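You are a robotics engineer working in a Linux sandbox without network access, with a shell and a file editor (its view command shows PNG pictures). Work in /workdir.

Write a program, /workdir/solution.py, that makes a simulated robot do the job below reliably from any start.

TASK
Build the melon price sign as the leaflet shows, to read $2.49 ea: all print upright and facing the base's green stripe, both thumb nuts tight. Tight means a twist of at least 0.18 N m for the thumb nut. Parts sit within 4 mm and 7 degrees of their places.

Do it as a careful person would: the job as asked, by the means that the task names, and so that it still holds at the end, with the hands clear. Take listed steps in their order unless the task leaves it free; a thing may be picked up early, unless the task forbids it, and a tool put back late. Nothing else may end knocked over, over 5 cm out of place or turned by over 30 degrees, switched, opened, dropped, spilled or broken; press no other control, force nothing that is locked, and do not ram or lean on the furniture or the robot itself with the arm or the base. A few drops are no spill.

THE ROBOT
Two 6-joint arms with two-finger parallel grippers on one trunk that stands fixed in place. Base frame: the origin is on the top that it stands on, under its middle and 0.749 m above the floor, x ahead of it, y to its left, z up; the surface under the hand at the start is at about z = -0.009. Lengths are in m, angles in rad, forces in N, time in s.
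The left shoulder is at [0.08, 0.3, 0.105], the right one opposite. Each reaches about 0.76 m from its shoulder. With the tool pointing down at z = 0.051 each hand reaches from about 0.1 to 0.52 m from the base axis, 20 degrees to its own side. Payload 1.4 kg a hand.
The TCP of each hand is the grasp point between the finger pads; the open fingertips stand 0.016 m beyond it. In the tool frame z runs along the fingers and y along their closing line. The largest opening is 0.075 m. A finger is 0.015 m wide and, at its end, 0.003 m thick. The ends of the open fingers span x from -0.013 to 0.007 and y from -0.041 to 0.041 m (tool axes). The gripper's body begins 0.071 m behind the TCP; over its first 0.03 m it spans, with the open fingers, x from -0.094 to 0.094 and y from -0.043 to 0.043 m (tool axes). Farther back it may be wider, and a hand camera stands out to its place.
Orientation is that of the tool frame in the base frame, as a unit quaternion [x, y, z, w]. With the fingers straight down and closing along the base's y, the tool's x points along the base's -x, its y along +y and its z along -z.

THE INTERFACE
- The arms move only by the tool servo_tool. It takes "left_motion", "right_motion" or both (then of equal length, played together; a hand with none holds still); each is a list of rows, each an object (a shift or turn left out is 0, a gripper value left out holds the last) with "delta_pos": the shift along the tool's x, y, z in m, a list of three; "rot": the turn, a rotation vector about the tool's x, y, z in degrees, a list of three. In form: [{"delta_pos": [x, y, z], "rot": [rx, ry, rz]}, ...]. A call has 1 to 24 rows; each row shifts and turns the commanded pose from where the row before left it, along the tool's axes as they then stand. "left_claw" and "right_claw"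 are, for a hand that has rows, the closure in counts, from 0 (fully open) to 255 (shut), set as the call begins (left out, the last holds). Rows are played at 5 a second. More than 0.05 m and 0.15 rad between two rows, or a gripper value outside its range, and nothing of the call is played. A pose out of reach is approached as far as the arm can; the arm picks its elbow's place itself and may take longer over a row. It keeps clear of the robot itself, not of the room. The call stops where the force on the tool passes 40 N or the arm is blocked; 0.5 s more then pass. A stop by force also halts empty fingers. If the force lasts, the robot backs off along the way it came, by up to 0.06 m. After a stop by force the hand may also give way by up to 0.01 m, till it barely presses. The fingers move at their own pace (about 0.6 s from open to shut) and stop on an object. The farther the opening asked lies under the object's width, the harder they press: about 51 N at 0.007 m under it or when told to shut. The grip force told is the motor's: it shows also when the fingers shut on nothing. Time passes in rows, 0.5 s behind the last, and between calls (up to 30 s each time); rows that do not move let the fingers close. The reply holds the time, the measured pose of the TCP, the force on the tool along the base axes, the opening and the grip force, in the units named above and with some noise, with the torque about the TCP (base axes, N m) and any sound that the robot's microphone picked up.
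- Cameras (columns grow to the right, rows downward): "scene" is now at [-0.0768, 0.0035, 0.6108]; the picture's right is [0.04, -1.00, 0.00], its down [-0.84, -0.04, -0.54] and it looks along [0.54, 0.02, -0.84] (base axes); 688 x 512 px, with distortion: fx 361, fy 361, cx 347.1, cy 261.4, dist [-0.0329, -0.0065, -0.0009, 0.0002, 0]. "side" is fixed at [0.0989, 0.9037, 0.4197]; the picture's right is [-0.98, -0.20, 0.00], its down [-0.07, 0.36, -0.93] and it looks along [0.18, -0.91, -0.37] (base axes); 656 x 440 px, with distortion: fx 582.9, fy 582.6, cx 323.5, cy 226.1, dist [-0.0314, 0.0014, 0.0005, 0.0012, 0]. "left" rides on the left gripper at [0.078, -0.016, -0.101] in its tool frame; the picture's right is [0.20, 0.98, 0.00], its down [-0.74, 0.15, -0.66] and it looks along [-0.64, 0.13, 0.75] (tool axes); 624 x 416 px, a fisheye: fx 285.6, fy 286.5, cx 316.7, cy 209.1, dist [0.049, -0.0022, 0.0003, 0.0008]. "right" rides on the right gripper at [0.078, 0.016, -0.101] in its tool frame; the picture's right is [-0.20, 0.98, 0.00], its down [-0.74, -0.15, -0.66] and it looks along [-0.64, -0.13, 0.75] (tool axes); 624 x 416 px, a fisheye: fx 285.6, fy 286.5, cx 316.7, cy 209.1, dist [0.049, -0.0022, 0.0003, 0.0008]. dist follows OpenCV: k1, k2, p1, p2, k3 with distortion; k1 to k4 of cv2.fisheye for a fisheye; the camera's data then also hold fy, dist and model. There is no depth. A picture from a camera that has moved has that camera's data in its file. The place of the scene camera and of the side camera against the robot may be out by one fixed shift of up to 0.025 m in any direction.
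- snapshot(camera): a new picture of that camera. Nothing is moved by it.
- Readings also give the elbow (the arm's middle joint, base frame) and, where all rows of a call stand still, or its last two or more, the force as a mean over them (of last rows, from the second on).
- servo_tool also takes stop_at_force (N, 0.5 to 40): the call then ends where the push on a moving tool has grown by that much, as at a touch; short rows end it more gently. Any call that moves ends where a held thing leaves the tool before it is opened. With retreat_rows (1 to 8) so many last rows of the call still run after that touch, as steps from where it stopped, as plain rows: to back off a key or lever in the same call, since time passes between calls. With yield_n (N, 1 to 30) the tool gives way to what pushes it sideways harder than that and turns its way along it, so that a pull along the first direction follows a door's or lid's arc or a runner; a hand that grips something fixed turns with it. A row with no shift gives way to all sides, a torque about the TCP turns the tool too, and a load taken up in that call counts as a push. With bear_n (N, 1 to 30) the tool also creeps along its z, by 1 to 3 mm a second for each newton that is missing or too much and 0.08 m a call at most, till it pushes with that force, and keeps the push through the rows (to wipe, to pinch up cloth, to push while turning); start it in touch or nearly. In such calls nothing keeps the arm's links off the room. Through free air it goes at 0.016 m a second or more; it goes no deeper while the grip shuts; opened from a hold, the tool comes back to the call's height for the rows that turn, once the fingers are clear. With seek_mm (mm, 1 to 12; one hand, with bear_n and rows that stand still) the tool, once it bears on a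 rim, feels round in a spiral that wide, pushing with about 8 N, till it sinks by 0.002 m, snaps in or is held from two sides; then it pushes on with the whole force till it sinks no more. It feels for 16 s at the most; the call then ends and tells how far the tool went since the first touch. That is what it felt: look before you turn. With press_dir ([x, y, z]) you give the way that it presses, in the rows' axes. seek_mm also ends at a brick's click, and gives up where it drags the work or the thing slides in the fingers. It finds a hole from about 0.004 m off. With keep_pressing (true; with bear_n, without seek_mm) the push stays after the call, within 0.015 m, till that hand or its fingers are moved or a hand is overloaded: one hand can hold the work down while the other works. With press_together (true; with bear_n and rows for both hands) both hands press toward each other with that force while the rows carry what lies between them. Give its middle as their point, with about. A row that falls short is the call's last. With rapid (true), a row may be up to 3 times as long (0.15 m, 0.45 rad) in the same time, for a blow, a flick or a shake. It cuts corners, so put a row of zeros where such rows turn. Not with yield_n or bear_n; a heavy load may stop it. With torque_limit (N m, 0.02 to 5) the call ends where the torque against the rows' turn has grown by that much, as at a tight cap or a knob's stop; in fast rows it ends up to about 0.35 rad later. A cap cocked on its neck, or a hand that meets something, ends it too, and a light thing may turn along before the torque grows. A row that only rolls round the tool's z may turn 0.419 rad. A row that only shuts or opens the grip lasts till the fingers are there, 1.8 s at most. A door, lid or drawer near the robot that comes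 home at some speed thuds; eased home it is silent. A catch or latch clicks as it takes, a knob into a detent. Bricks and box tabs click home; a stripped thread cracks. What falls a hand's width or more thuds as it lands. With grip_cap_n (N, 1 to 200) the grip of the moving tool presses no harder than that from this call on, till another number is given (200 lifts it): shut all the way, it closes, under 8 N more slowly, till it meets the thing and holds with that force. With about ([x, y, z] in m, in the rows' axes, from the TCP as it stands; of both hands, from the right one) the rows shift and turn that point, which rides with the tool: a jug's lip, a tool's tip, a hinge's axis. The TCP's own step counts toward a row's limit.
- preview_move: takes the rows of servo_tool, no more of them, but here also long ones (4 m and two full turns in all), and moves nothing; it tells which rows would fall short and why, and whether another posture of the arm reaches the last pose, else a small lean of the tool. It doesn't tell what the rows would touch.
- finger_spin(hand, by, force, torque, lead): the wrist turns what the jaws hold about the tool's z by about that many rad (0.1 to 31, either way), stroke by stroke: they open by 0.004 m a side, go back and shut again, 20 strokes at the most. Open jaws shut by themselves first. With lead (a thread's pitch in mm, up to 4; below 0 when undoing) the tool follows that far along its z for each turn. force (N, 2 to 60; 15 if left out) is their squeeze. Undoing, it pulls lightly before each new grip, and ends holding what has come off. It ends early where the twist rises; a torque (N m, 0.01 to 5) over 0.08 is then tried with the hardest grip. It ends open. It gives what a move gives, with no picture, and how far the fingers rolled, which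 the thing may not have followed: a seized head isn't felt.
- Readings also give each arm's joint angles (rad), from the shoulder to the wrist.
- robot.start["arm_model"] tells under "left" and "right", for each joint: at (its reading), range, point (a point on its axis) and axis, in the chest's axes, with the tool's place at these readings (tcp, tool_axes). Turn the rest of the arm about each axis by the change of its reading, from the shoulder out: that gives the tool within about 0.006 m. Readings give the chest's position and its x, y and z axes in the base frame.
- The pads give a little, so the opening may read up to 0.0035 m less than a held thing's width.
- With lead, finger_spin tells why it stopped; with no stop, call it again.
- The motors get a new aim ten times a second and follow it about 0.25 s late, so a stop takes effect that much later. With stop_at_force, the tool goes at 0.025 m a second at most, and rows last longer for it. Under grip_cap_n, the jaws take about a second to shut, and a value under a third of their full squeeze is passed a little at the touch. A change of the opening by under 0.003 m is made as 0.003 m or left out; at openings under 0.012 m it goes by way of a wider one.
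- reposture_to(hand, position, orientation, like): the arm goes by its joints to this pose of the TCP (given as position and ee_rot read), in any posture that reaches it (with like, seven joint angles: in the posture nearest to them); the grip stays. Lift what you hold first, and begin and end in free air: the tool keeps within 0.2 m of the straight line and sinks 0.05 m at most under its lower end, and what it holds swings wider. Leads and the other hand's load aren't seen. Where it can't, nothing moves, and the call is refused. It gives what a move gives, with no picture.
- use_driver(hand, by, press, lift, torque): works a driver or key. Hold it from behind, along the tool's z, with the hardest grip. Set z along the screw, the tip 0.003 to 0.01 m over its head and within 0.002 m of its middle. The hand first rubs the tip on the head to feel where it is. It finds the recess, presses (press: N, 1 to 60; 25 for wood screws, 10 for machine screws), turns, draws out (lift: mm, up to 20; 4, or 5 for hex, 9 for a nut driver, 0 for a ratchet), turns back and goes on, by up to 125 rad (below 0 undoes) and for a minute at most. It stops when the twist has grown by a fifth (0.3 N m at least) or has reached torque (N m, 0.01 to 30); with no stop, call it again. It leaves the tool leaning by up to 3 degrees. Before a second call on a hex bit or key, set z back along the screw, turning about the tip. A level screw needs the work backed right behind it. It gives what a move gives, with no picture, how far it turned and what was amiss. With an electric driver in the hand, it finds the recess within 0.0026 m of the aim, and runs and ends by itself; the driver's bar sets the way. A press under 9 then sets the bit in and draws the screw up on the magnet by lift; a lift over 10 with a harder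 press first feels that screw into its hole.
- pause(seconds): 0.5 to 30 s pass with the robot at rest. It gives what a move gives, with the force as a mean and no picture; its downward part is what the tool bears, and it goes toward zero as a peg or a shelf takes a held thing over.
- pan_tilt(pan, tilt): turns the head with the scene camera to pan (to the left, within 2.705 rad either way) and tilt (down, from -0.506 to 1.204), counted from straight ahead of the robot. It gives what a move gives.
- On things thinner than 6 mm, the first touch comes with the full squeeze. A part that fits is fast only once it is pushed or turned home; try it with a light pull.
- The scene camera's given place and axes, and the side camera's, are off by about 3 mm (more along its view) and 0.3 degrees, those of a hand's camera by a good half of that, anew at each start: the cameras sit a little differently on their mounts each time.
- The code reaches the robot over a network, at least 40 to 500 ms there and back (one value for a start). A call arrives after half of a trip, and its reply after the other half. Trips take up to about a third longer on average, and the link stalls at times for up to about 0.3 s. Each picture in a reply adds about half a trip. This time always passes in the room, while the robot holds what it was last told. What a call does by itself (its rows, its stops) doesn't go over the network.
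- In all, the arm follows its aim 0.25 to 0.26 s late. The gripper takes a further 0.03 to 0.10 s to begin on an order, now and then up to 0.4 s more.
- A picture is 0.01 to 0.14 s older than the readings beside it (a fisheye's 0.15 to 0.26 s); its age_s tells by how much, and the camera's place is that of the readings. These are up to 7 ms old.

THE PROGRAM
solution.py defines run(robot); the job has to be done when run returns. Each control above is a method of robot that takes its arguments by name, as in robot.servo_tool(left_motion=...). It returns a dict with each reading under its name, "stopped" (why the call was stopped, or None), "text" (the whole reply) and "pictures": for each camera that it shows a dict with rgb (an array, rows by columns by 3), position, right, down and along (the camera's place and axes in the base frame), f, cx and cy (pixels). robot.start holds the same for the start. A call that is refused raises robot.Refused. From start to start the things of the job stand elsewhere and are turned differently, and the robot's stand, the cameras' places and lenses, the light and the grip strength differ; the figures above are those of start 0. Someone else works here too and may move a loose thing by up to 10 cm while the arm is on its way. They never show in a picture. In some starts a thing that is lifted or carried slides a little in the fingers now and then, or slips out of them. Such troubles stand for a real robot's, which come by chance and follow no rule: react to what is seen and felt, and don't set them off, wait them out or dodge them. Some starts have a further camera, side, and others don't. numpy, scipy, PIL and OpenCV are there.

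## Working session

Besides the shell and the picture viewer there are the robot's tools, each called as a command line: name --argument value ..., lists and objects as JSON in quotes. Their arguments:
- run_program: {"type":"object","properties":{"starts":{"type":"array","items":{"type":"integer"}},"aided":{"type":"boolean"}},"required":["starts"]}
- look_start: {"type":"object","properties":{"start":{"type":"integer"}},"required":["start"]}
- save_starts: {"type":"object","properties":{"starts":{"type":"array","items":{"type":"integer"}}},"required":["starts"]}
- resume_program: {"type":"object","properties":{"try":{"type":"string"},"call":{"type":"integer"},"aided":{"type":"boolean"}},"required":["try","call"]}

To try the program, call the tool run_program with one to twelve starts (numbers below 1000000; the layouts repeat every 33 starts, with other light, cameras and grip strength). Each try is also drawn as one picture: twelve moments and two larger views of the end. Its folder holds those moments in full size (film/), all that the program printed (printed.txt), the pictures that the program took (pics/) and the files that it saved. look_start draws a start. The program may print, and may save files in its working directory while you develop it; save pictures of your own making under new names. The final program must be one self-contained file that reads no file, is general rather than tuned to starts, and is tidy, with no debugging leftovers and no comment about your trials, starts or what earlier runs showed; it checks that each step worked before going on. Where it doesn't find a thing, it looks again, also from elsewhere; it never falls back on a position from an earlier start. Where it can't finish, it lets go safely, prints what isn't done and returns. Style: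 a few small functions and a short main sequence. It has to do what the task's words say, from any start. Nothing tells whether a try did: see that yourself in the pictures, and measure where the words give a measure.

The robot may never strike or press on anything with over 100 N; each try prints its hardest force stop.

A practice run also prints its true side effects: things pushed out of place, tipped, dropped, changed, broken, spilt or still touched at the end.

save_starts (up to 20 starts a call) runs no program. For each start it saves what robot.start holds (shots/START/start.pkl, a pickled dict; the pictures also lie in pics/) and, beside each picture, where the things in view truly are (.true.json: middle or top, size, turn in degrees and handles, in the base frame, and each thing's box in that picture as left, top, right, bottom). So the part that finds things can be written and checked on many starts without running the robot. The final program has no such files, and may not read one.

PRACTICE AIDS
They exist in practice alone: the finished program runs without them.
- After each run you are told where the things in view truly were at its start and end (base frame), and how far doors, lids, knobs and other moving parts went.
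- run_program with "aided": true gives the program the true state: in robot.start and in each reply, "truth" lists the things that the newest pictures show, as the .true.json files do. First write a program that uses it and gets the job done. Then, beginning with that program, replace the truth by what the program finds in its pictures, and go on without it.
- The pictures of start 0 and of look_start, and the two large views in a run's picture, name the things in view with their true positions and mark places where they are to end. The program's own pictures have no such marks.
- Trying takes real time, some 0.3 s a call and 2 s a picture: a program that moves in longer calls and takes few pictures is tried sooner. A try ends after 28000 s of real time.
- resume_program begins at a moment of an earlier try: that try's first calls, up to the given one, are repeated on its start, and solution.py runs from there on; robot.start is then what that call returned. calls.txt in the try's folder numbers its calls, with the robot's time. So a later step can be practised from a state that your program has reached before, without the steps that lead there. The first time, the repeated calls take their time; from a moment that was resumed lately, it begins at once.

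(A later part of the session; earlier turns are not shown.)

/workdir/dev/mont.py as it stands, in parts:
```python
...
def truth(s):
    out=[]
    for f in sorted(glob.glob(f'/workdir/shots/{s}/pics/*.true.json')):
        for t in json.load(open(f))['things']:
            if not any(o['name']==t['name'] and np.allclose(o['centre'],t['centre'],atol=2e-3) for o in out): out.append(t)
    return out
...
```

View /workdir/view/a.png

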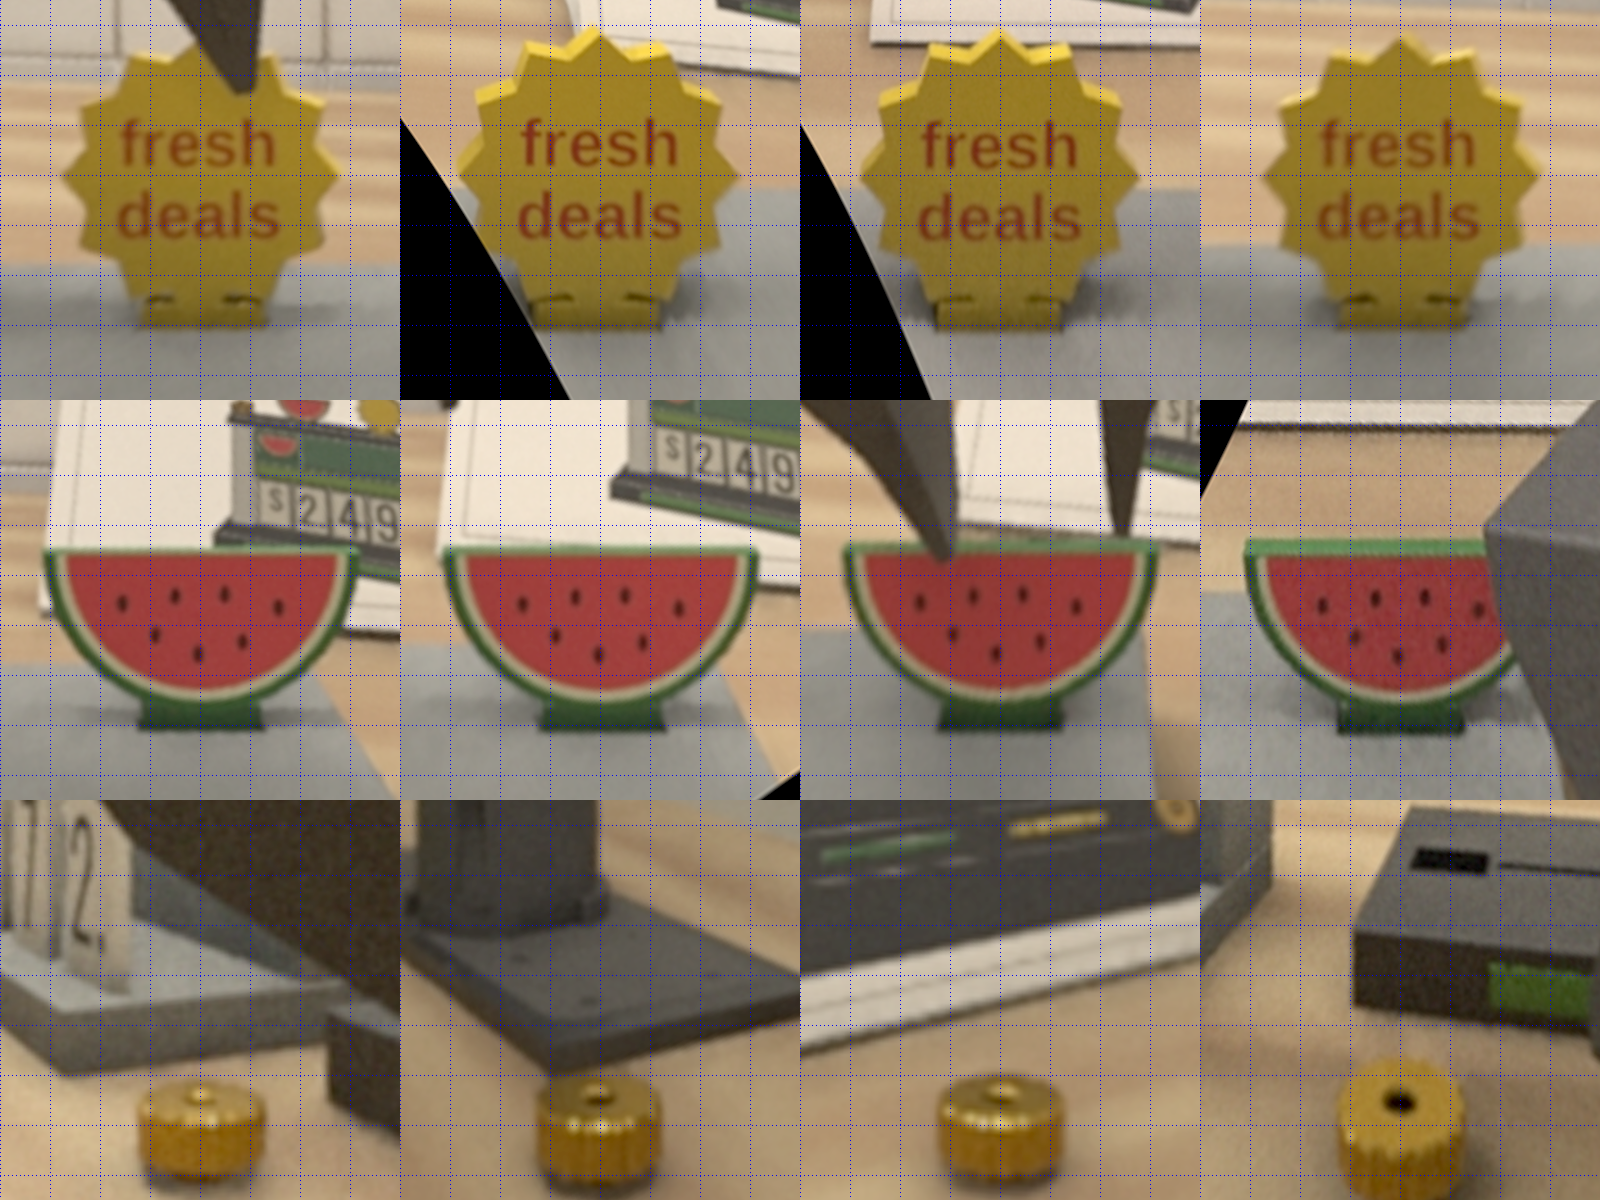

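```bash
cd /workdir; ls; ls dev runs; cat dev/k1.py; cat dev/mont.py
```

```text
dev
pics
runs
shots
solution.py
start0
view
dev:
ba.py
ba20.pkl
ba31.pkl
ba6.pkl
ba8.pkl
c20.pkl
c31.pkl
c6.pkl
c8.pkl
f0.py
fr.py
k1.py
ke.py
ke2.py
kin0.py
mont.py
p1.py
p2.py
p3.py
p4.py
shape.py
v0.py

runs:
003_start1
004_start1
005_start20
005_start31
005_start6
005_start8
006_start8
007_start20
008_start20
import numpy as np, pickle, time
from scipy.spatial.transform import Rotation as Rot
np.set_printoptions(precision=4,suppress=True,linewidth=170)
DOWN=np.diag([-1.,1,-1])
SIDE={'left':1,'right':-1}
def rot(v): return Rot.from_rotvec(v).as_matrix()
def rx(a): return rot([a,0,0])
def ry(a): return rot([0,a,0])
def rz(a): return rot([0,0,a])
def pose(p=(0,0,0),R=np.eye(3)):
    T=np.eye(4);T[:3,:3]=R;T[:3,3]=p;return T
def inv(T): return np.linalg.inv(T)
def canon(h,q):
    s=SIDE[h]; return np.array([-s*q[0],q[1],q[3],q[4],s*(q[5]-np.pi/2),s*q[6]])
def fk(h,a):
    T=pose([.06,.3*SIDE[h],.105],rz(a[0]))@pose([.02,0,0],ry(a[1]))@pose([0,0,.264],ry(a[2]-np.pi/2))@pose([.245,0,.06],ry(a[3]-np.pi/2))@pose([0,0,-.074],rx(a[4])@rz(a[5]))
    return T@pose([-.044,0,-.1663],DOWN)
def ik(h,T):
    R=T[:3,:3];W=T[:3,3]-R@[.044,0,.1663]-[.06,.3*SIDE[h],.105]
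    a1=np.arctan2(W[1],W[0]);M=rz(-a1)@R@DOWN
    ph=np.arctan2(M[0,2],M[2,2]);a5=-np.arcsin(M[1,2]);a6=np.arctan2(M[1,0],M[1,1])
    r=np.hypot(W[0],W[1])-.02+.074*np.sin(ph);z=W[2]+.074*np.cos(ph)
    L=np.hypot(.245,.06);b=np.arccos(np.clip((r*r+z*z-.264**2-L*L)/(2*.264*L),-1,1))
    a2=np.arctan2(r,z)-np.arctan2(L*np.sin(b),.264+L*np.cos(b));a3=b+np.arctan2(.06,.245)
    return np.array([a1,a2,a3,ph+np.pi-a2-a3,a5,a6])
def read(r,h): return pose(r[h+'_position'],Rot.from_quat(r[h+'_ee_rot']).as_matrix())
def row(A,B):
    D=inv(A)@B
    return {'delta_pos':D[:3,3].tolist(),'rot':np.degrees(Rot.from_matrix(D[:3,:3]).as_rotvec()).tolist()}
def err(A,B):
    return np.r_[(B[:3,3]-A[:3,3])*1000,np.degrees(Rot.from_matrix(B[:3,:3]@A[:3,:3].T).as_rotvec())].round(2)
import pickle, cv2, numpy as np, sys
def load(s): return pickle.load(open(f'/workdir/shots/{s}/start.pkl','rb'))
def mont(ims, cols):
    h=max(i.shape[0] for i in ims); w=max(i.shape[1] for i in ims)
    rows=(len(ims)+cols-1)//cols
    out=np.zeros((rows*h,cols*w,3),np.uint8)
    for k,i in enumerate(ims):
        out[k//cols*h:k//cols*h+i.shape[0],k%cols*w:k%cols*w+i.shape[1]]=i
    return out
def save(n,im): cv2.imwrite('/workdir/view/'+n, im[...,::-1])
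import json,glob
def truth(s):
    out=[]
    for f in sorted(glob.glob(f'/workdir/shots/{s}/pics/*.true.json')):
        for t in json.load(open(f))['things']:
            if not any(o['name']==t['name'] and np.allclose(o['centre'],t['centre'],atol=2e-3) for o in out): out.append(t)
    return out
def proj(p,X):
    X=np.atleast_2d(X);R=np.array([p['right'],p['down'],p['along']]);c=(X-p['position'])@R.T;k=p['dist']
    if p['model']=='fisheye':
        r=np.hypot(c[:,0],c[:,1])+1e-12;t=np.arctan2(r,c[:,2]);s=t*(1+k[0]*t**2+k[1]*t**4+k[2]*t**6+k[3]*t**8)/r;x,y=c[:,0]*s,c[:,1]*s
    else:
        a,b=c[:,0]/c[:,2],c[:,1]/c[:,2];r=a*a+b*b;s=1+k[0]*r+k[1]*r*r
        x=a*s+2*k[2]*a*b+k[3]*(r+2*a*a);y=b*s+k[2]*(r+2*b*b)+2*k[3]*a*b
    return np.c_[p['f']*x+p['cx'],p['fy']*y+p['cy']]
def crop(im,x,y,w=120,k=5,g=.6):
    c=cv2.getRectSubPix(im,(w,w),(int(x)-.5,int(y)-.5));c=(255*(c/255.)**g).astype(np.uint8)
    return cv2.resize(c,None,fx=k,fy=k,interpolation=cv2.INTER_CUBIC)
```

```bash
cd /workdir; cat dev/v0.py; cat dev/p2.py
```

```text
import os; os.environ['OMP_NUM_THREADS']='1'; os.environ['OPENBLAS_NUM_THREADS']='1'
import sys; sys.path.insert(0,'/workdir/dev')
from k1 import *
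from mont import *
def apply(T,X): return X@T[:3,:3].T+T[:3,3]
def twist(d): return pose(d[:3],rot(d[3:]))
TAGS=[]
def seg(a,b,n1,n2,kind=0,tag='',step=.0015):
    a,b=np.array(a,float),np.array(b,float);L=np.linalg.norm(b-a);n=max(1,int(round(L/step)))
    u=(np.arange(n)+.5)/n
    if tag not in TAGS: TAGS.append(tag)
    return np.c_[a+u[:,None]*(b-a),np.tile(np.r_[(b-a)/n,n1,n2,kind,TAGS.index(tag)],(n,1))]
def prism(out,z0,z1,smooth=False,tag='',foot=True):
    out=np.array(out,float);E=[];d=np.roll(out,-1,0)-out;N=np.c_[d[:,1],-d[:,0],0*d[:,0]];N/=np.linalg.norm(N,axis=1)[:,None]
    for i,(a,b) in enumerate(zip(out,out+d)):
        E+=[seg([*a,z1],[*b,z1],N[i],[0,0,1],0,f'{tag}t{i if not smooth else ""}'),seg([*a,z0],[*a,z1],N[i],N[i-1],2*smooth,f'{tag}v{i if not smooth else ""}')]
        if foot:E+=[seg([*a,z0],[*b,z0],N[i],[0,0,-1],0,f'{tag}b{i if not smooth else ""}')]
    return np.vstack(E)
def rect(w,d,x=0,y=0): return [(x+i*w/2,y+j*d/2) for i,j in((-1,-1),(1,-1),(1,1),(-1,1))]
def circ(r,x=0,y=0,n=20): return [(x+r*np.cos(t),y+r*np.sin(t)) for t in np.arange(n)*2*np.pi/n]
def rim(out,z,tag=''):
    return np.vstack([seg([*a,z],[*b,z],[0,0,1],[0,0,1],1,tag+(str(i) if len(out)==4 else '')) for i,(a,b) in enumerate(zip(out,out[1:]+out[:1]))])
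def box(w,d,z0,z1,x=0,y=0): return [x,y,(z0+z1)/2,w/2,d/2,(z1-z0)/2]
def project(p,c):
    k=p['dist']
    if p['model']=='fisheye':
        r=np.hypot(c[...,0],c[...,1])+1e-12;t=np.arctan2(r,c[...,2]);s=t*(1+k[0]*t**2+k[1]*t**4+k[2]*t**6+k[3]*t**8)/r
    else:
        r=(c[...,0]**2+c[...,1]**2)/c[...,2]**2;s=(1+k[0]*r+k[1]*r*r)/c[...,2]
    return np.stack([p['f']*s*c[...,0]+p['cx'],p['fy']*s*c[...,1]+p['cy']],-1)
def campose(p):
    return pose(p['position'],Rot.from_matrix(np.array([p['right'],p['down'],p['along']]).T).as_matrix())
def hidden(X,solids):
    hid=np.zeros(len(X),bool)
    for M,b in solids:
        Mi=inv(M);o=Mi[:3,3]-b[:3];d=X@Mi[:3,:3].T+1e-12;hs=np.array(b[3:])-2e-4
        t1=(-hs-o)/d;t2=(hs-o)/d;a=np.minimum(t1,t2).max(1);e=np.maximum(t1,t2).min(1)
        hid|=(a<e)&(a<1)&(e>0)
    return hid
def hand_mask(p,mount,w):
    m=np.zeros(p['rgb'].shape[:2],np.uint8);g=w/2;Mi=inv(mount)
    parts=[np.array([(x,s*(g+y),z) for x,y,z in [(.007,0,.016),(-.008,0,.016),(.007,.003,.016),(-.008,.003,.016),(.002,0,-.07),(.002,.03,-.05),(.002,.03,-.07),(-.09,0,-.06),(-.09,.03,-.06)]]) for s in(1,-1)]
    parts.append(np.array([(x,y,z) for x in(-.094,0) for y in(-.05,.05) for z in(-.06,-.12)]))
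    for P in parts:
        P=np.vstack([P[:,None]*u+P[None]*(1-u) for u in(0,.25,.5)]).reshape(-1,3)
        cv2.fillConvexPoly(m,cv2.convexHull(project(p,apply(Mi,P)).round().astype(np.int32)),1)
    yy,xx=np.indices(m.shape);m[np.hypot(xx-p['cx'],yy-p['cy'])>325]=1
    return cv2.dilate(m,np.ones((9,9),np.uint8))
def samples(p,M,E,solids,mask,gap=4):
    X=apply(M,E[:,:3]);R=M[:3,:3];v=X/np.linalg.norm(X,axis=1)[:,None]
    f1=-(E[:,6:9]@R.T*v).sum(1);f2=-(E[:,9:12]@R.T*v).sum(1)
    u=project(p,X);H,W=mask.shape
    ok=(np.maximum(f1,f2)>0.0)&((E[:,12]!=2)|(f1*f2<0))&(X[:,2]>.01)&(u[:,0]>3)&(u[:,0]<W-4)&(u[:,1]>3)&(u[:,1]<H-4)
    i=np.flatnonzero(ok);i=i[mask[u[i,1].astype(int),u[i,0].astype(int)]==0]
    t=project(p,X[i]+E[i,3:6]@R.T*.1)-u[i];L=np.linalg.norm(t,axis=1)+1e-12
    c=np.floor(np.cumsum(np.minimum(L*10/gap,1)));keep=np.diff(c,prepend=0)>0
    keep[keep]=~hidden(X[i[keep]],solids)
    i=i[keep];t=t[keep]/L[keep,None];n=np.c_[-t[:,1],t[:,0]]
    g=np.stack([((project(p,X[i]+e*1e-5)-u[i])*n).sum(1)*1e5 for e in np.eye(3)],1)
    return dict(u=u[i],n=n,J=np.c_[g,np.cross(X[i],g)],kind=E[i,12],tag=E[i,13].astype(int),go=g@R,i=i)
def prep(rgb,gam=1.): return cv2.GaussianBlur((255*(rgb/255.)**gam).astype(np.float32),(0,0),.6)
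def peaks(img,u,n,kind,R,K=6):
    o=np.arange(-R-1.5,R+1.6,.5);t=np.c_[n[:,1],-n[:,0]];P=0
    for s in(-2,-1,0,1,2):
        g=(u[:,None]+o[None,:,None]*n[:,None]+s*t[:,None]).astype(np.float32)
        P=P+cv2.remap(img,g[...,0],g[...,1],cv2.INTER_LINEAR,borderMode=cv2.BORDER_REPLICATE)/5
    D=P[:,2:]-P[:,:-2];G=np.sqrt((D*D).mean(2));lum=P[:,1:-1].mean(2);o=o[2:-2]
    G=np.where((kind[:,None]==1)&(D.sum(2)<0),0,G)
    a,b,c=G[:,:-2],G[:,1:-1],G[:,2:]
    s=np.where((b>a)&(b>=c),b/np.sqrt(lum[:,1:-1]+20),0);w=s**3/(s**3+.3**3)
    off=o+.25*(a-c)/np.minimum(a-2*b+c,-1e-6)
    k=np.argsort(-s,1)[:,:K]
    w=np.take_along_axis(w,k,1)
    return np.where(w>0,np.take_along_axis(off,k,1),0),w
def solve(A,off,w,starts,sigmas,noise=1.):
    Z=starts;I=np.eye(A.shape[1]);AA=(A[:,:,None]*A[:,None]).reshape(len(A),-1)
    for s in sigmas:
        r=off[None]-(Z@A.T)[...,None];e=w*np.exp(-.5*(r/s)**2);tot=e.sum(2)+.15
        W=(tot-.15)/tot;y=(e*off).sum(2)/tot;k=1/(max(s*2,noise))**2
        Z=np.linalg.solve(I+k*(W@AA).reshape(-1,*I.shape),k*(y@A)[...,None])[...,0]
    sc=np.log(tot/.15).sum(1)-(Z*Z).sum(1);b=sc.argmax()
    return Z[b],W[b],y[b]/np.maximum(W[b],1e-9),sc[b]
def cat(S): return {k:np.concatenate([s[k] for s in S]) for k in S[0]}
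def draw(p,S,W=None,k=2):
    im=cv2.resize((255*(p['rgb']/255.)**.7).astype(np.uint8),None,fx=k,fy=k,interpolation=cv2.INTER_CUBIC)
    for i,u in enumerate(S['u']): cv2.circle(im,tuple(((u+.5)*k-.5).round().astype(int)),1,(0,255,0) if W is None or W[i]>.5 else (255,0,0),-1)
    return im
def adj(T):
    R=T[:3,:3];A=np.zeros((6,6));A[:3,:3]=A[3:,3:]=R;A[:3,3:]=np.cross(T[:3,3],R.T).T;return A
rng=np.random.default_rng(0)
def fit_rigid(p,img,mask,items,others,L,ranges=(36,8,3,2)):
    """items: list of (M,edges,boxes) in cam frame moved together by twist L@z"""
    z=np.zeros(L.shape[1])
    for R in ranges:
        D=twist(L@z);sol=[(D@M,b) for M,E,B in items for b in B]+others
        S=cat([samples(p,D@M,E,sol,mask,6 if R>10 else 4) for M,E,B in items])
        if len(S['u'])<8: return None
        A=S['J']@L;off,w=peaks(img,S['u'],S['n'],S['kind'],R,6 if R>5 else 2);off=off+(A@z)[:,None]
        if R>10: st=rng.normal(size=(100,len(z)));sg=[8,6,4,4,3,3,2,2,1.5,1.5]
        elif R>5:
            C=np.linalg.cholesky(inv(np.eye(len(z))+A.T@A/len(A)/4));st=z+rng.normal(size=(40,len(z)))@C.T;st[0]=z;sg=[2,1.5,1.5,1,1,.7,.7]
        else: st=z[None];sg=[.8,.7,.7]
        z,W,y,sc=solve(A,off,w,st,sg)
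    S['W']=W;S['res']=y-A@z;S['info']=S['J'].T@(S['J']*W[:,None])
    return twist(L@z),S
def models(P):
    m={}
    m['sign base']=(np.vstack([prism(rect(.274,P['bw']),0,.024,tag='base')]+[rim(rect(P['sl'],P['sw'],i*P['pitch']),.024,f'slot{i+2}_') for i in range(-2,3)]+[rim(rect(P['kl'],P['kw'],s*P['kx']),.024,f'sock{s}_') for s in(-1,1)]),[box(.274,.09,0,.024)])
    m['tile']=(prism(rect(P['til'],P['tit']),0,.068,tag='tile'),[box(.037,.005,0,.068)])
    m['origin strip']=(prism(rect(P['stl'],P['stt']),0,P['sth'],tag='strip'),[box(.22,.004,0,.018)])
    m['name panel']=(prism(rect(P['pal'],P['pat']),0,P['pah'],tag='panel'),[box(.22,.004,0,.047)])
    g=P['gw']/2;x=.012-P['gd'];h=P['ph']
    m['grooved post']=(np.vstack([prism([(-.012,-.009),(.012,-.009),(.012,-g),(x,-g),(x,g),(.012,g),(.012,.009),(-.012,.009)],P['gz'],h,tag='post',foot=False),seg([.012,-g,P['gz']],[.012,g,P['gz']],[1,0,0],[1,0,0],0,'gfloor')]+[seg([*a,0],[*a,P['gz']],[np.sign(a[0]),0,0],[0,np.sign(a[1]),0],0,f'postl{i}') for i,a in enumerate(rect(.024,.018))]+[prism(circ(P['sr'],P['sx'],n=10),h,P['sh'],True,'stud',False)]),[box(.024,.018,0,P['gz']),box(.012+x,.018,0,h,(x-.012)/2)]+[box(.024,.009-g,0,h,0,s*(g+.009)/2) for s in(1,-1)])
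    m['cross bar']=(np.vstack([prism(rect(.268,.02),0,.012,tag='bar')]+[rim(circ(P['hr'],s*P['hx'],n=12),.012,f'hole{s}') for s in(1,-1)]+[rim(rect(P['tl'],P['tw'],s*P['tx']),.012,f'bslot{s}_') for s in(1,-1)]),[box(.268,.02,0,.012)])
    m['thumb nut']=(np.vstack([prism(circ(P['nr']),P['nz'],.015,True,'nut'),rim(circ(P['br'],n=12),.015,'bore')]),[box(.018,.018,0,.015)])
    m['panel holder']=(prism(rect(.17,.09),0,.014,tag='ph'),[box(.17,.09,0,.014)])
    m['post holder']=(prism(rect(.28,.06),0,.024,tag='oh'),[box(.28,.06,0,.024)])
    m['tile holder']=(np.vstack([prism(rect(.22,.11),0,P['t1'],tag='th'),prism(rect(.22,P['td'],0,.055-P['td']/2),P['t1'],.05,tag='tu',foot=False)]),[box(.22,.11,0,P['t1']),box(.22,P['td'],0,.05,0,.055-P['td']/2)])
    return m
PAR=dict(sl=.038,sw=.006,pitch=.041,kl=.025,kw=.019,kx=.117,gw=.0055,gd=.007,bw=.09,til=.037,tit=.005,stl=.22,stt=.004,sth=.018,pal=.22,pat=.004,pah=.047,sr=.0025,sh=.166,nr=.0128,br=.0035,ph=.141,gz=.075,sx=-.003,hr=.0038,hx=.12,tl=.022,tw=.005,tx=.045,nz=.004,t1=.018,td=.04)
PAR.update(kx=.116,ph=.143,gz=.0765,sx=-.0026,hr=.0042,hx=.1193,tl=.025,nz=.0053,t1=.0175,td=.041)
def world(tr):
    out=[];by={}
    for t in tr:
        T=pose([*t['centre'][:2],t['foot_top_z'][0]],rz(np.radians(t['yaw'])));by[t['name']]=T
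        if 'tile' not in t['name'] and 'holder' not in t['name'] and t['name']!='leaflet': out.append((t['name'],T))
    H=by['dollar tile']@pose([.027,.035,-.006]);out.append(('tile holder',H))
    out+=[('tile',H@pose([(i-1.5)*.054,y,z])) for i in range(4) for y,z in((-.035,.006),(.035,.038))]
    out+=[('post holder',by['star topper']@pose([-.028,0,-.015])),('panel holder',by['name panel']@pose([0,-.025,-.004]))]
    return out
def chain(h,a):
    T=[pose([.06,.3*SIDE[h],.064],rz(a[0]))]
    for D in(pose([.02,0,.041],ry(a[1])),pose([0,0,.264],ry(a[2]-np.pi/2)),pose([.245,0,.06],ry(a[3]-np.pi/2)),pose([0,0,-.074],rx(a[4])),pose([0,0,-.035],rz(a[5])),pose([-.044,0,-.1313],DOWN)): T.append(T[-1]@D)
    return T
def jtau(h,r):
    T=chain(h,canon(h,r[h+'_joint angles']));F=np.array(r[h+'_contact_force']);M=np.array(r[h+'_wrist_torque'])
    return -np.array([(M+np.cross(T[-1][:3,3]-t[:3,3],F))@t[:3,k] for t,k in zip(T,[2,1,1,1,0,2])])
LO=np.array([-2.5,-1.5,.08,-1.5,-1.5,-2.03]);HI=np.array([2.5,2.0,3.0,1.52,1.5,2.03])
def frames(h,a):
    T1=pose([.06,.3*SIDE[h],.105],rz(a[0]))@pose([.02,0,0],ry(a[1]));T2=T1@pose([0,0,.264],ry(a[2]-np.pi/2));T3=T2@pose([.245,0,.06],ry(a[3]-np.pi/2))
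    return T1,T2,T3,T3@pose([0,0,-.074],rx(a[4])@rz(a[5]))@pose([-.044,0,-.1663],DOWN)
F=[(0,.002,.011,.007),(-.003,.004,0,.01),(-.007,.007,-.014,.013),(-.008,.01,-.03,.014),(-.028,.01,-.03,.014),(-.01,.016,-.052,.02),(-.04,.016,-.052,.02),(-.075,.016,-.06,.02)]
HAND=np.array([(x,s*(y+g),z,r) for x,y,z,r in F for s in(1,-1) for g in (0,.0375)]+[(x,y,-.085,.027) for x in(-.022,-.07) for y in(-.022,.022)]+[(-.044,0,z,.035) for z in(-.12,-.16,-.2)]+[(.084,0,-.108,.034),(.04,0,-.115,.02)])
def spheres(h,a):
    T1,T2,T3,T4=frames(h,a)
    out=[]
    for T,S in((T2,np.array([(x,0,.06,.045) for x in(0,.06,.12,.18,.245)])),(T3,np.array([(.06,0,-.074,.045)])),(T4,HAND)):
        out.append(np.c_[S[:,:3]@T[:3,:3].T+T[:3,3],S[:,3]])
    return np.vstack(out)
def run(robot):
    rng=np.random.default_rng(1)
    tr=robot.start['truth']
    def tp(t): return pose(t['centre'],rz(np.radians(t['yaw'])))
    by={t['name']:t for t in tr}
    boxes=[(inv(tp(t)),np.array(t['size'])/2) for t in tr]
    boxes+=[(inv(pose([0,0,-.09])),np.array([2,2,.1])),(inv(pose([.75,0,.1])),np.array([.17,.5,.3])),(inv(pose([-.05,0,.3])),np.array([.1,.06,.4]))]
    boxes+=[(inv(pose([.05,y,.1])),np.array([.06,.05,.15])) for y in(.3,-.3)]
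    def clear(h,a):
        S=spheres(h,a)
        d=min((np.linalg.norm(np.maximum(abs(S[:,:3]@B[:3,:3].T+B[:3,3])-s,0),axis=1)-S[:,3]).min() for B,s in boxes)
        T1=inv(frames(h,a)[0]@pose([0,0,.13]));S=S[6:]
        return min(d,(np.linalg.norm(np.maximum(abs(S[:,:3]@T1[:3,:3].T+T1[:3,3])-[.035,.04,.15],0),axis=1)-S[:,3]).min())
    cmd={h:read(robot.start,h) for h in SIDE};log=[]
    def go(h,a,**kw):
        a0=ik(h,cmd[h]);n=1
        while True:
            Ts=[cmd[h]]+[fk(h,a0+(a-a0)*(i+1)/n) for i in range(n)]
            rows=[row(A,B) for A,B in zip(Ts,Ts[1:])]
            if max(np.linalg.norm(r['delta_pos']) for r in rows)<.04 and max(np.linalg.norm(r['rot']) for r in rows)<8: break
            n+=1
        rows+=[{'delta_pos':[0,0,0]}]*2
        for i in range(0,len(rows),24):
            r=robot.servo_tool(**{h+'_motion':rows[i:i+24]},**kw)
            if r['stopped']: print(r['stopped'])
        cmd[h]=Ts[-1];r.pop('truth',0)
        return r
    HOME=np.array([0,-.3,1.3,1.45,0,0])
    for h in SIDE: go(h,np.array([ik(h,cmd[h])[0],.1,1.2,1.45,0,0]));go(h,HOME)
    jobs={'left':['sign base']*10+['dollar tile']*3+['four tile']*3+['grooved post']*5+['star topper']*4+['melon topper']*4,
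          'right':['sign base']*22+['name panel']*4+['origin strip']*4+['cross bar']*5+['thumb nut']*4}
    for h in SIDE:
        C=pose([.078,-.016*SIDE[h],-.101]);cur=HOME
        for name in jobs[h]:
            t=by[name];best=None;cnt=0
            for k in range(6000):
                X=(tp(t)@[rng.uniform(-.25,.25)*t['size'][0],0,.06 if 'post' in name else 0,1])[:3]
                R=rot(np.r_[rng.normal(0,.5,2),0])@rz(rng.uniform(-3.1,3.1))@DOWN
                d=rng.uniform(.15,.28 if name=='sign base' else .19)
                v=np.array([-.42,.15*SIDE[h],.89])
                T=pose(X-R@(C[:3,3]+d*v),R);a=ik(h,T)
                if (a<LO).any() or (a>HI).any() or not np.allclose(fk(h,a),T,atol=1e-4) or clear(h,a)<.022: continue
                if all(clear(h,cur+(a-cur)*u)>.02 for u in np.linspace(0,1,14)): best=[a];break
                if all(clear(h,HOME+(a-HOME)*u)>.02 for u in np.linspace(0,1,14)) and all(clear(h,HOME+(cur-HOME)*u)>.02 for u in np.linspace(0,1,14)): best=[HOME,a];break
            if not best: print('none',name);continue
            claw=int(rng.choice([0,0,0,100,170,230,255]))
            for a in best: prev=cur;r=go(h,a,**{h+'_claw':claw});cur=a
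            log.append(dict(h=h,name=name,cmd=a,prev=prev,r=r,pic=robot.snapshot(camera=h)['pictures'][h]))
        up=cur.copy();up[1]-=.3;up[2]-=.1;go(h,up);go(h,HOME)
    pickle.dump((tr,log),open('log.pkl','wb'))
```

View /workdir/start0/pics/000_scene.png

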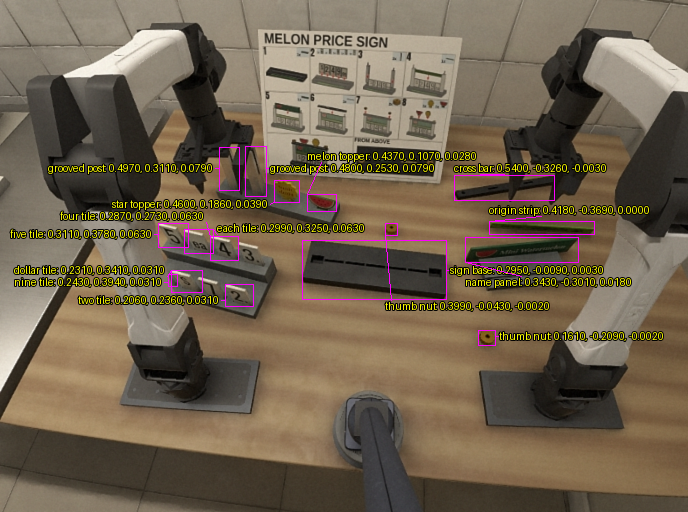

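```bash
cd /workdir; cat dev/ke.py; cat dev/ke2.py; cat dev/p4.py; python3 -c "
import sys;sys.path.insert(0,'dev')
from mont import *
for t in truth(0): print(t)
"
```

```text
from v0 import *
np.set_printoptions(precision=2)
def chain(h,a):
    T=[pose([.06,.3*SIDE[h],.064],rz(a[0]))]
    for D in(pose([.02,0,.041],ry(a[1])),pose([0,0,.264],ry(a[2]-np.pi/2)),pose([.245,0,.06],ry(a[3]-np.pi/2)),pose([0,0,-.074],rx(a[4])),pose([0,0,-.035],rz(a[5])),pose([-.044,0,-.1313],DOWN)): T.append(T[-1]@D)
    return T
AX=[5,4,4,4,3,5]
MASS=[(0,[0,0,0]),(1.24,[0,0,.13]),(.85,[.12,0,.055]),(.46,[.05,0,-.055]),(.35,[0,0,0]),(.5,[-.005,0,-.04])]
def feats(l):
    h=l['h'];a=canon(h,l['r'][h+'_joint angles']);T=chain(h,a);Ti=inv(T[-1])
    A=[adj(Ti@t) for t in T];J=np.stack([A[i][:,AX[i]] for i in range(6)],1)
    tau=np.array([sum(np.cross(apply(T[k],np.array(MASS[k][1],float))-T[j][:3,3],[0,0,-9.8*MASS[k][0]])@T[j][:3,AX[j]-3] for k in range(j,6)) for j in range(6)])
    B=adj(Ti@pose([.06,.3*SIDE[h],0]))
    F=dict(off=J*.03,cam=np.diag([.002]*3+[.004]*3),base=B*([.005]*3+[.02]*3),rots=np.hstack([x[:,3:] for x in A[:6]])*.02,trans=np.hstack([x[:,:3] for x in A[:6]])*.002,
      tool=np.diag([.004]*3+[.03]*3),sag=J*tau*.005,back=J*np.sign(l['cmd']-l['prev'])*.005,gback=J*np.tanh(tau/.03)*.005,lin=J*(a-[0,0,1.9,1.2,0,0])*.02,trk=J*(l['cmd']-a)*.5,
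      sin=np.hstack([J*np.sin(a),J*np.cos(a)])*.01,sin2=np.hstack([J*np.sin(2*a),J*np.cos(2*a)])*.005,wrot=np.r_[np.zeros((3,3)),Ti[:3,:3]]*.03)
    return F,T[-1],a,tau,J
data=[]
for s in(6,8,20,31):
    tr,Lg=pickle.load(open(f'/workdir/runs/005_start{s}/log.pkl','rb'));C,Wd,EX=pickle.load(open(f'ba{s}.pkl','rb'))
    for h in SIDE:
        D=[]
        for l,c in zip(Lg,C):
            if l['h']!=h: continue
            F,T,a,tau,J=feats(l);M=np.mean([inv(fk(h,canon(h,l['r'][h+'_joint angles'])))@campose(l['pic']) for l in Lg if l['h']==h],0)
            E=inv(campose(l['pic'])@inv(M))@c@inv(M);D.append((F,np.r_[E[:3,3],Rot.from_matrix(E[:3,:3]).as_rotvec()],a,tau,J,l))
        data.append(D)
w=1/np.array([.0005]*3+[.002]*3)
def test(names,show=False):
    out=[]
    for D in data:
        X=np.array([np.hstack([d[0][n] for n in names])*w[:,None] for d in D]);Y=np.array([d[1]*w for d in D])
        H=np.einsum('nik,nil->kl',X,X)+np.eye(X.shape[2]);g=np.einsum('nik,ni->k',X,Y)
        out+=[(y-x@np.linalg.solve(H-x.T@x,g-x.T@y))/w for x,y in zip(X,Y)]
        if show:
            th=np.linalg.solve(H,g);k=0;o=''
            for n in names:
                m=D[0][0][n].shape[1]
                if n in show:o+=f' {n} {th[k:k+m]}'
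                k+=m
            print(o)
    out=np.array(out)*([1000]*3+[57.3]*3);print(names,'rms',np.sqrt((out**2).mean(0)),'mad',np.median(abs(out),0)*1.48)
    return out
if __name__=='__main__':
  b=['off','cam'];test(b)
  for n in list(data[0][0][0])[2:]: test(b+[n])
  b=['off','cam','base','rots'];test(b)
  for n in list(data[0][0][0])[4:]: test(b+[n])
  test(list(data[0][0][0]))
from ke import *
b=['off','cam','base','back']
test(b)
for n in(['sag'],['gback'],['sag','gback']): test(b+n)
test(b+['sag','gback'],['off','base'])
test(b+['sag','gback'],['back','sag','gback'])
# backlash side: gravity where it beats friction, else last direction
for th in(.02,.05,.1):
  for D in data:
    for F,y,a,tau,J,l in D:
        F['play']=J*np.clip(tau/th*2-np.sign(l['cmd']-l['prev']),-1,1)*.005
        F['play2']=J*np.clip(tau/th*2-np.sign(l['cmd']-a),-1,1)*.005
  test(['off','cam','base','play','sag']);test(['off','cam','base','play2','sag'])
test(['off','cam','base','play','sag'],['play','sag','cam'])
print(np.array([d[3] for d in data[3]])[::5])
def run(robot):
    rng=np.random.default_rng(1)
    cmd={h:read(robot.start,h) for h in SIDE};log=[]
    def go(h,a,still=0,n=1,tag='',**kw):
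        a0=ik(h,cmd[h])
        while True:
            Ts=[cmd[h]]+[fk(h,a0+(a-a0)*(i+1)/n) for i in range(n)]
            rows=[row(A,B) for A,B in zip(Ts,Ts[1:])]
            if max(np.linalg.norm(r['delta_pos']) for r in rows)<.04 and max(np.linalg.norm(r['rot']) for r in rows)<8: break
            n+=1
        rows+=[{'delta_pos':[0,0,0]}]*still
        for i in range(0,len(rows),24):
            r=robot.servo_tool(**{h+'_motion':rows[i:i+24]},**kw)
            if r['stopped']: print(r['stopped'])
        cmd[h]=Ts[-1];r.pop('truth',0);log.append((h,tag,a.copy(),r))
        return r
    HOME=np.array([0,-.3,1.3,1.45,0,0])
    for h in SIDE: go(h,np.array([ik(h,cmd[h])[0],.1,1.2,1.45,0,0]));go(h,HOME)

    h='right'
    def meas(r):
        q=canon(h,r[h+'_joint angles']);T=fk(h,q);T[:3,3]=r[h+'_position'];return T
    f=lambda v:' '.join('%4.1f'%x for x in v)
    out=open('o.txt','w')
    A=fk(h,np.array([0,.15,1.4,1.25,0,0]));go(h,ik(h,A))
    def seq(name,offs,every=1,**kw):
        E=np.array([err(pose(np.array(o)/1000)@A,meas(go(h,ik(h,pose(np.array(o)/1000)@A),**kw))) for o in offs])[every-1::every]
        print(name,file=out)
        for k in range(3): print('  ','xyz'[k],f(E[:,k]),file=out)
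        print('   p',f(E[:,4]),file=out)
    seq('repeat 20mm',[(0,0,20),(0,0,0)]*8,2)
    seq('tiny',[(0,0,.02),(0,0,0)]*6)
    seq('small',[(0,0,.3),(0,0,0)]*6)
    seq('x ramp .5',[(i*.5,0,0) for i in range(1,31)])
    seq('z ramp -.5',[(15,0,-i*.5) for i in range(1,31)])
    seq('y ramp 1 slow',[(15,i,-15) for i in range(1,16)],n=4)
    seq('repeat 6mm slow',[(0,0,6),(0,0,0)]*6,2,n=6)
    out.close()
{'name': 'sign base', 'centre': [0.295, -0.009, 0.003], 'size': [0.274, 0.09, 0.024], 'yaw': 85.0, 'tilt': 0, 'foot_top_z': [-0.009, 0.015], 'box': [-10, -118, 174, 72]}
{'name': 'nine tile', 'centre': [0.243, 0.394, 0.031], 'size': [0.037, 0.005, 0.068], 'yaw': -103.0, 'tilt': 0, 'foot_top_z': [-0.003, 0.065], 'box': [465, -108, 599, 3]}
{'name': 'dollar tile', 'centre': [0.231, 0.341, 0.031], 'size': [0.037, 0.005, 0.068], 'yaw': -103.0, 'tilt': 0, 'foot_top_z': [-0.003, 0.065], 'box': [413, -128, 541, -53]}
{'name': 'two tile', 'centre': [0.206, 0.236, 0.031], 'size': [0.037, 0.005, 0.068], 'yaw': -103.0, 'tilt': 0, 'foot_top_z': [-0.003, 0.065]}
{'name': 'each tile', 'centre': [0.299, 0.325, 0.063], 'size': [0.037, 0.005, 0.068], 'yaw': -103.0, 'tilt': 0, 'foot_top_z': [0.029, 0.097], 'box': [374, -56, 491, 16]}
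{'name': 'four tile', 'centre': [0.287, 0.273, 0.063], 'size': [0.037, 0.005, 0.068], 'yaw': -103.0, 'tilt': 0, 'foot_top_z': [0.029, 0.097], 'box': [263, -115, 378, -41]}
{'name': 'grooved post', 'centre': [0.497, 0.311, 0.079], 'size': [0.024, 0.018, 0.166], 'yaw': -106.0, 'tilt': 0, 'foot_top_z': [-0.004, 0.162], 'box': [285, 200, 332, 350]}
{'name': 'grooved post', 'centre': [0.48, 0.253, 0.079], 'size': [0.024, 0.018, 0.166], 'yaw': -106.0, 'tilt': 0, 'foot_top_z': [-0.004, 0.162], 'box': [208, 174, 273, 343]}
{'name': 'origin strip', 'centre': [0.418, -0.369, 0.0], 'size': [0.22, 0.004, 0.018], 'yaw': -92.0, 'tilt': 0, 'foot_top_z': [-0.009, 0.009]}
{'name': 'name panel', 'centre': [0.343, -0.301, 0.018], 'size': [0.22, 0.004, 0.047], 'yaw': -81.0, 'tilt': 0, 'foot_top_z': [-0.005, 0.042]}
{'name': 'cross bar', 'centre': [0.54, -0.326, -0.003], 'size': [0.268, 0.02, 0.012], 'yaw': 104.0, 'tilt': 0, 'foot_top_z': [-0.009, 0.003]}
{'name': 'melon topper', 'centre': [0.437, 0.107, 0.028], 'size': [0.064, 0.004, 0.044], 'yaw': -106.0, 'tilt': 0, 'foot_top_z': [0.006, 0.05], 'box': [46, 104, 130, 166]}
{'name': 'star topper', 'centre': [0.46, 0.186, 0.039], 'size': [0.056, 0.004, 0.067], 'yaw': -106.0, 'tilt': 0, 'foot_top_z': [0.006, 0.073], 'box': [131, 149, 201, 206]}
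{'name': 'thumb nut', 'centre': [0.161, -0.209, -0.002], 'size': [0.026, 0.026, 0.015], 'yaw': -155.0, 'tilt': 0, 'foot_top_z': [-0.009, 0.006]}
{'name': 'thumb nut', 'centre': [0.399, -0.043, -0.002], 'size': [0.026, 0.026, 0.015], 'yaw': 59.0, 'tilt': 0, 'foot_top_z': [-0.009, 0.006], 'box': [-13, 57, 20, 98]}
{'name': 'five tile', 'centre': [0.311, 0.378, 0.063], 'size': [0.037, 0.005, 0.068], 'yaw': -103.0, 'tilt': 0, 'foot_top_z': [0.029, 0.097], 'box': [455, 13, 562, 84]}
```

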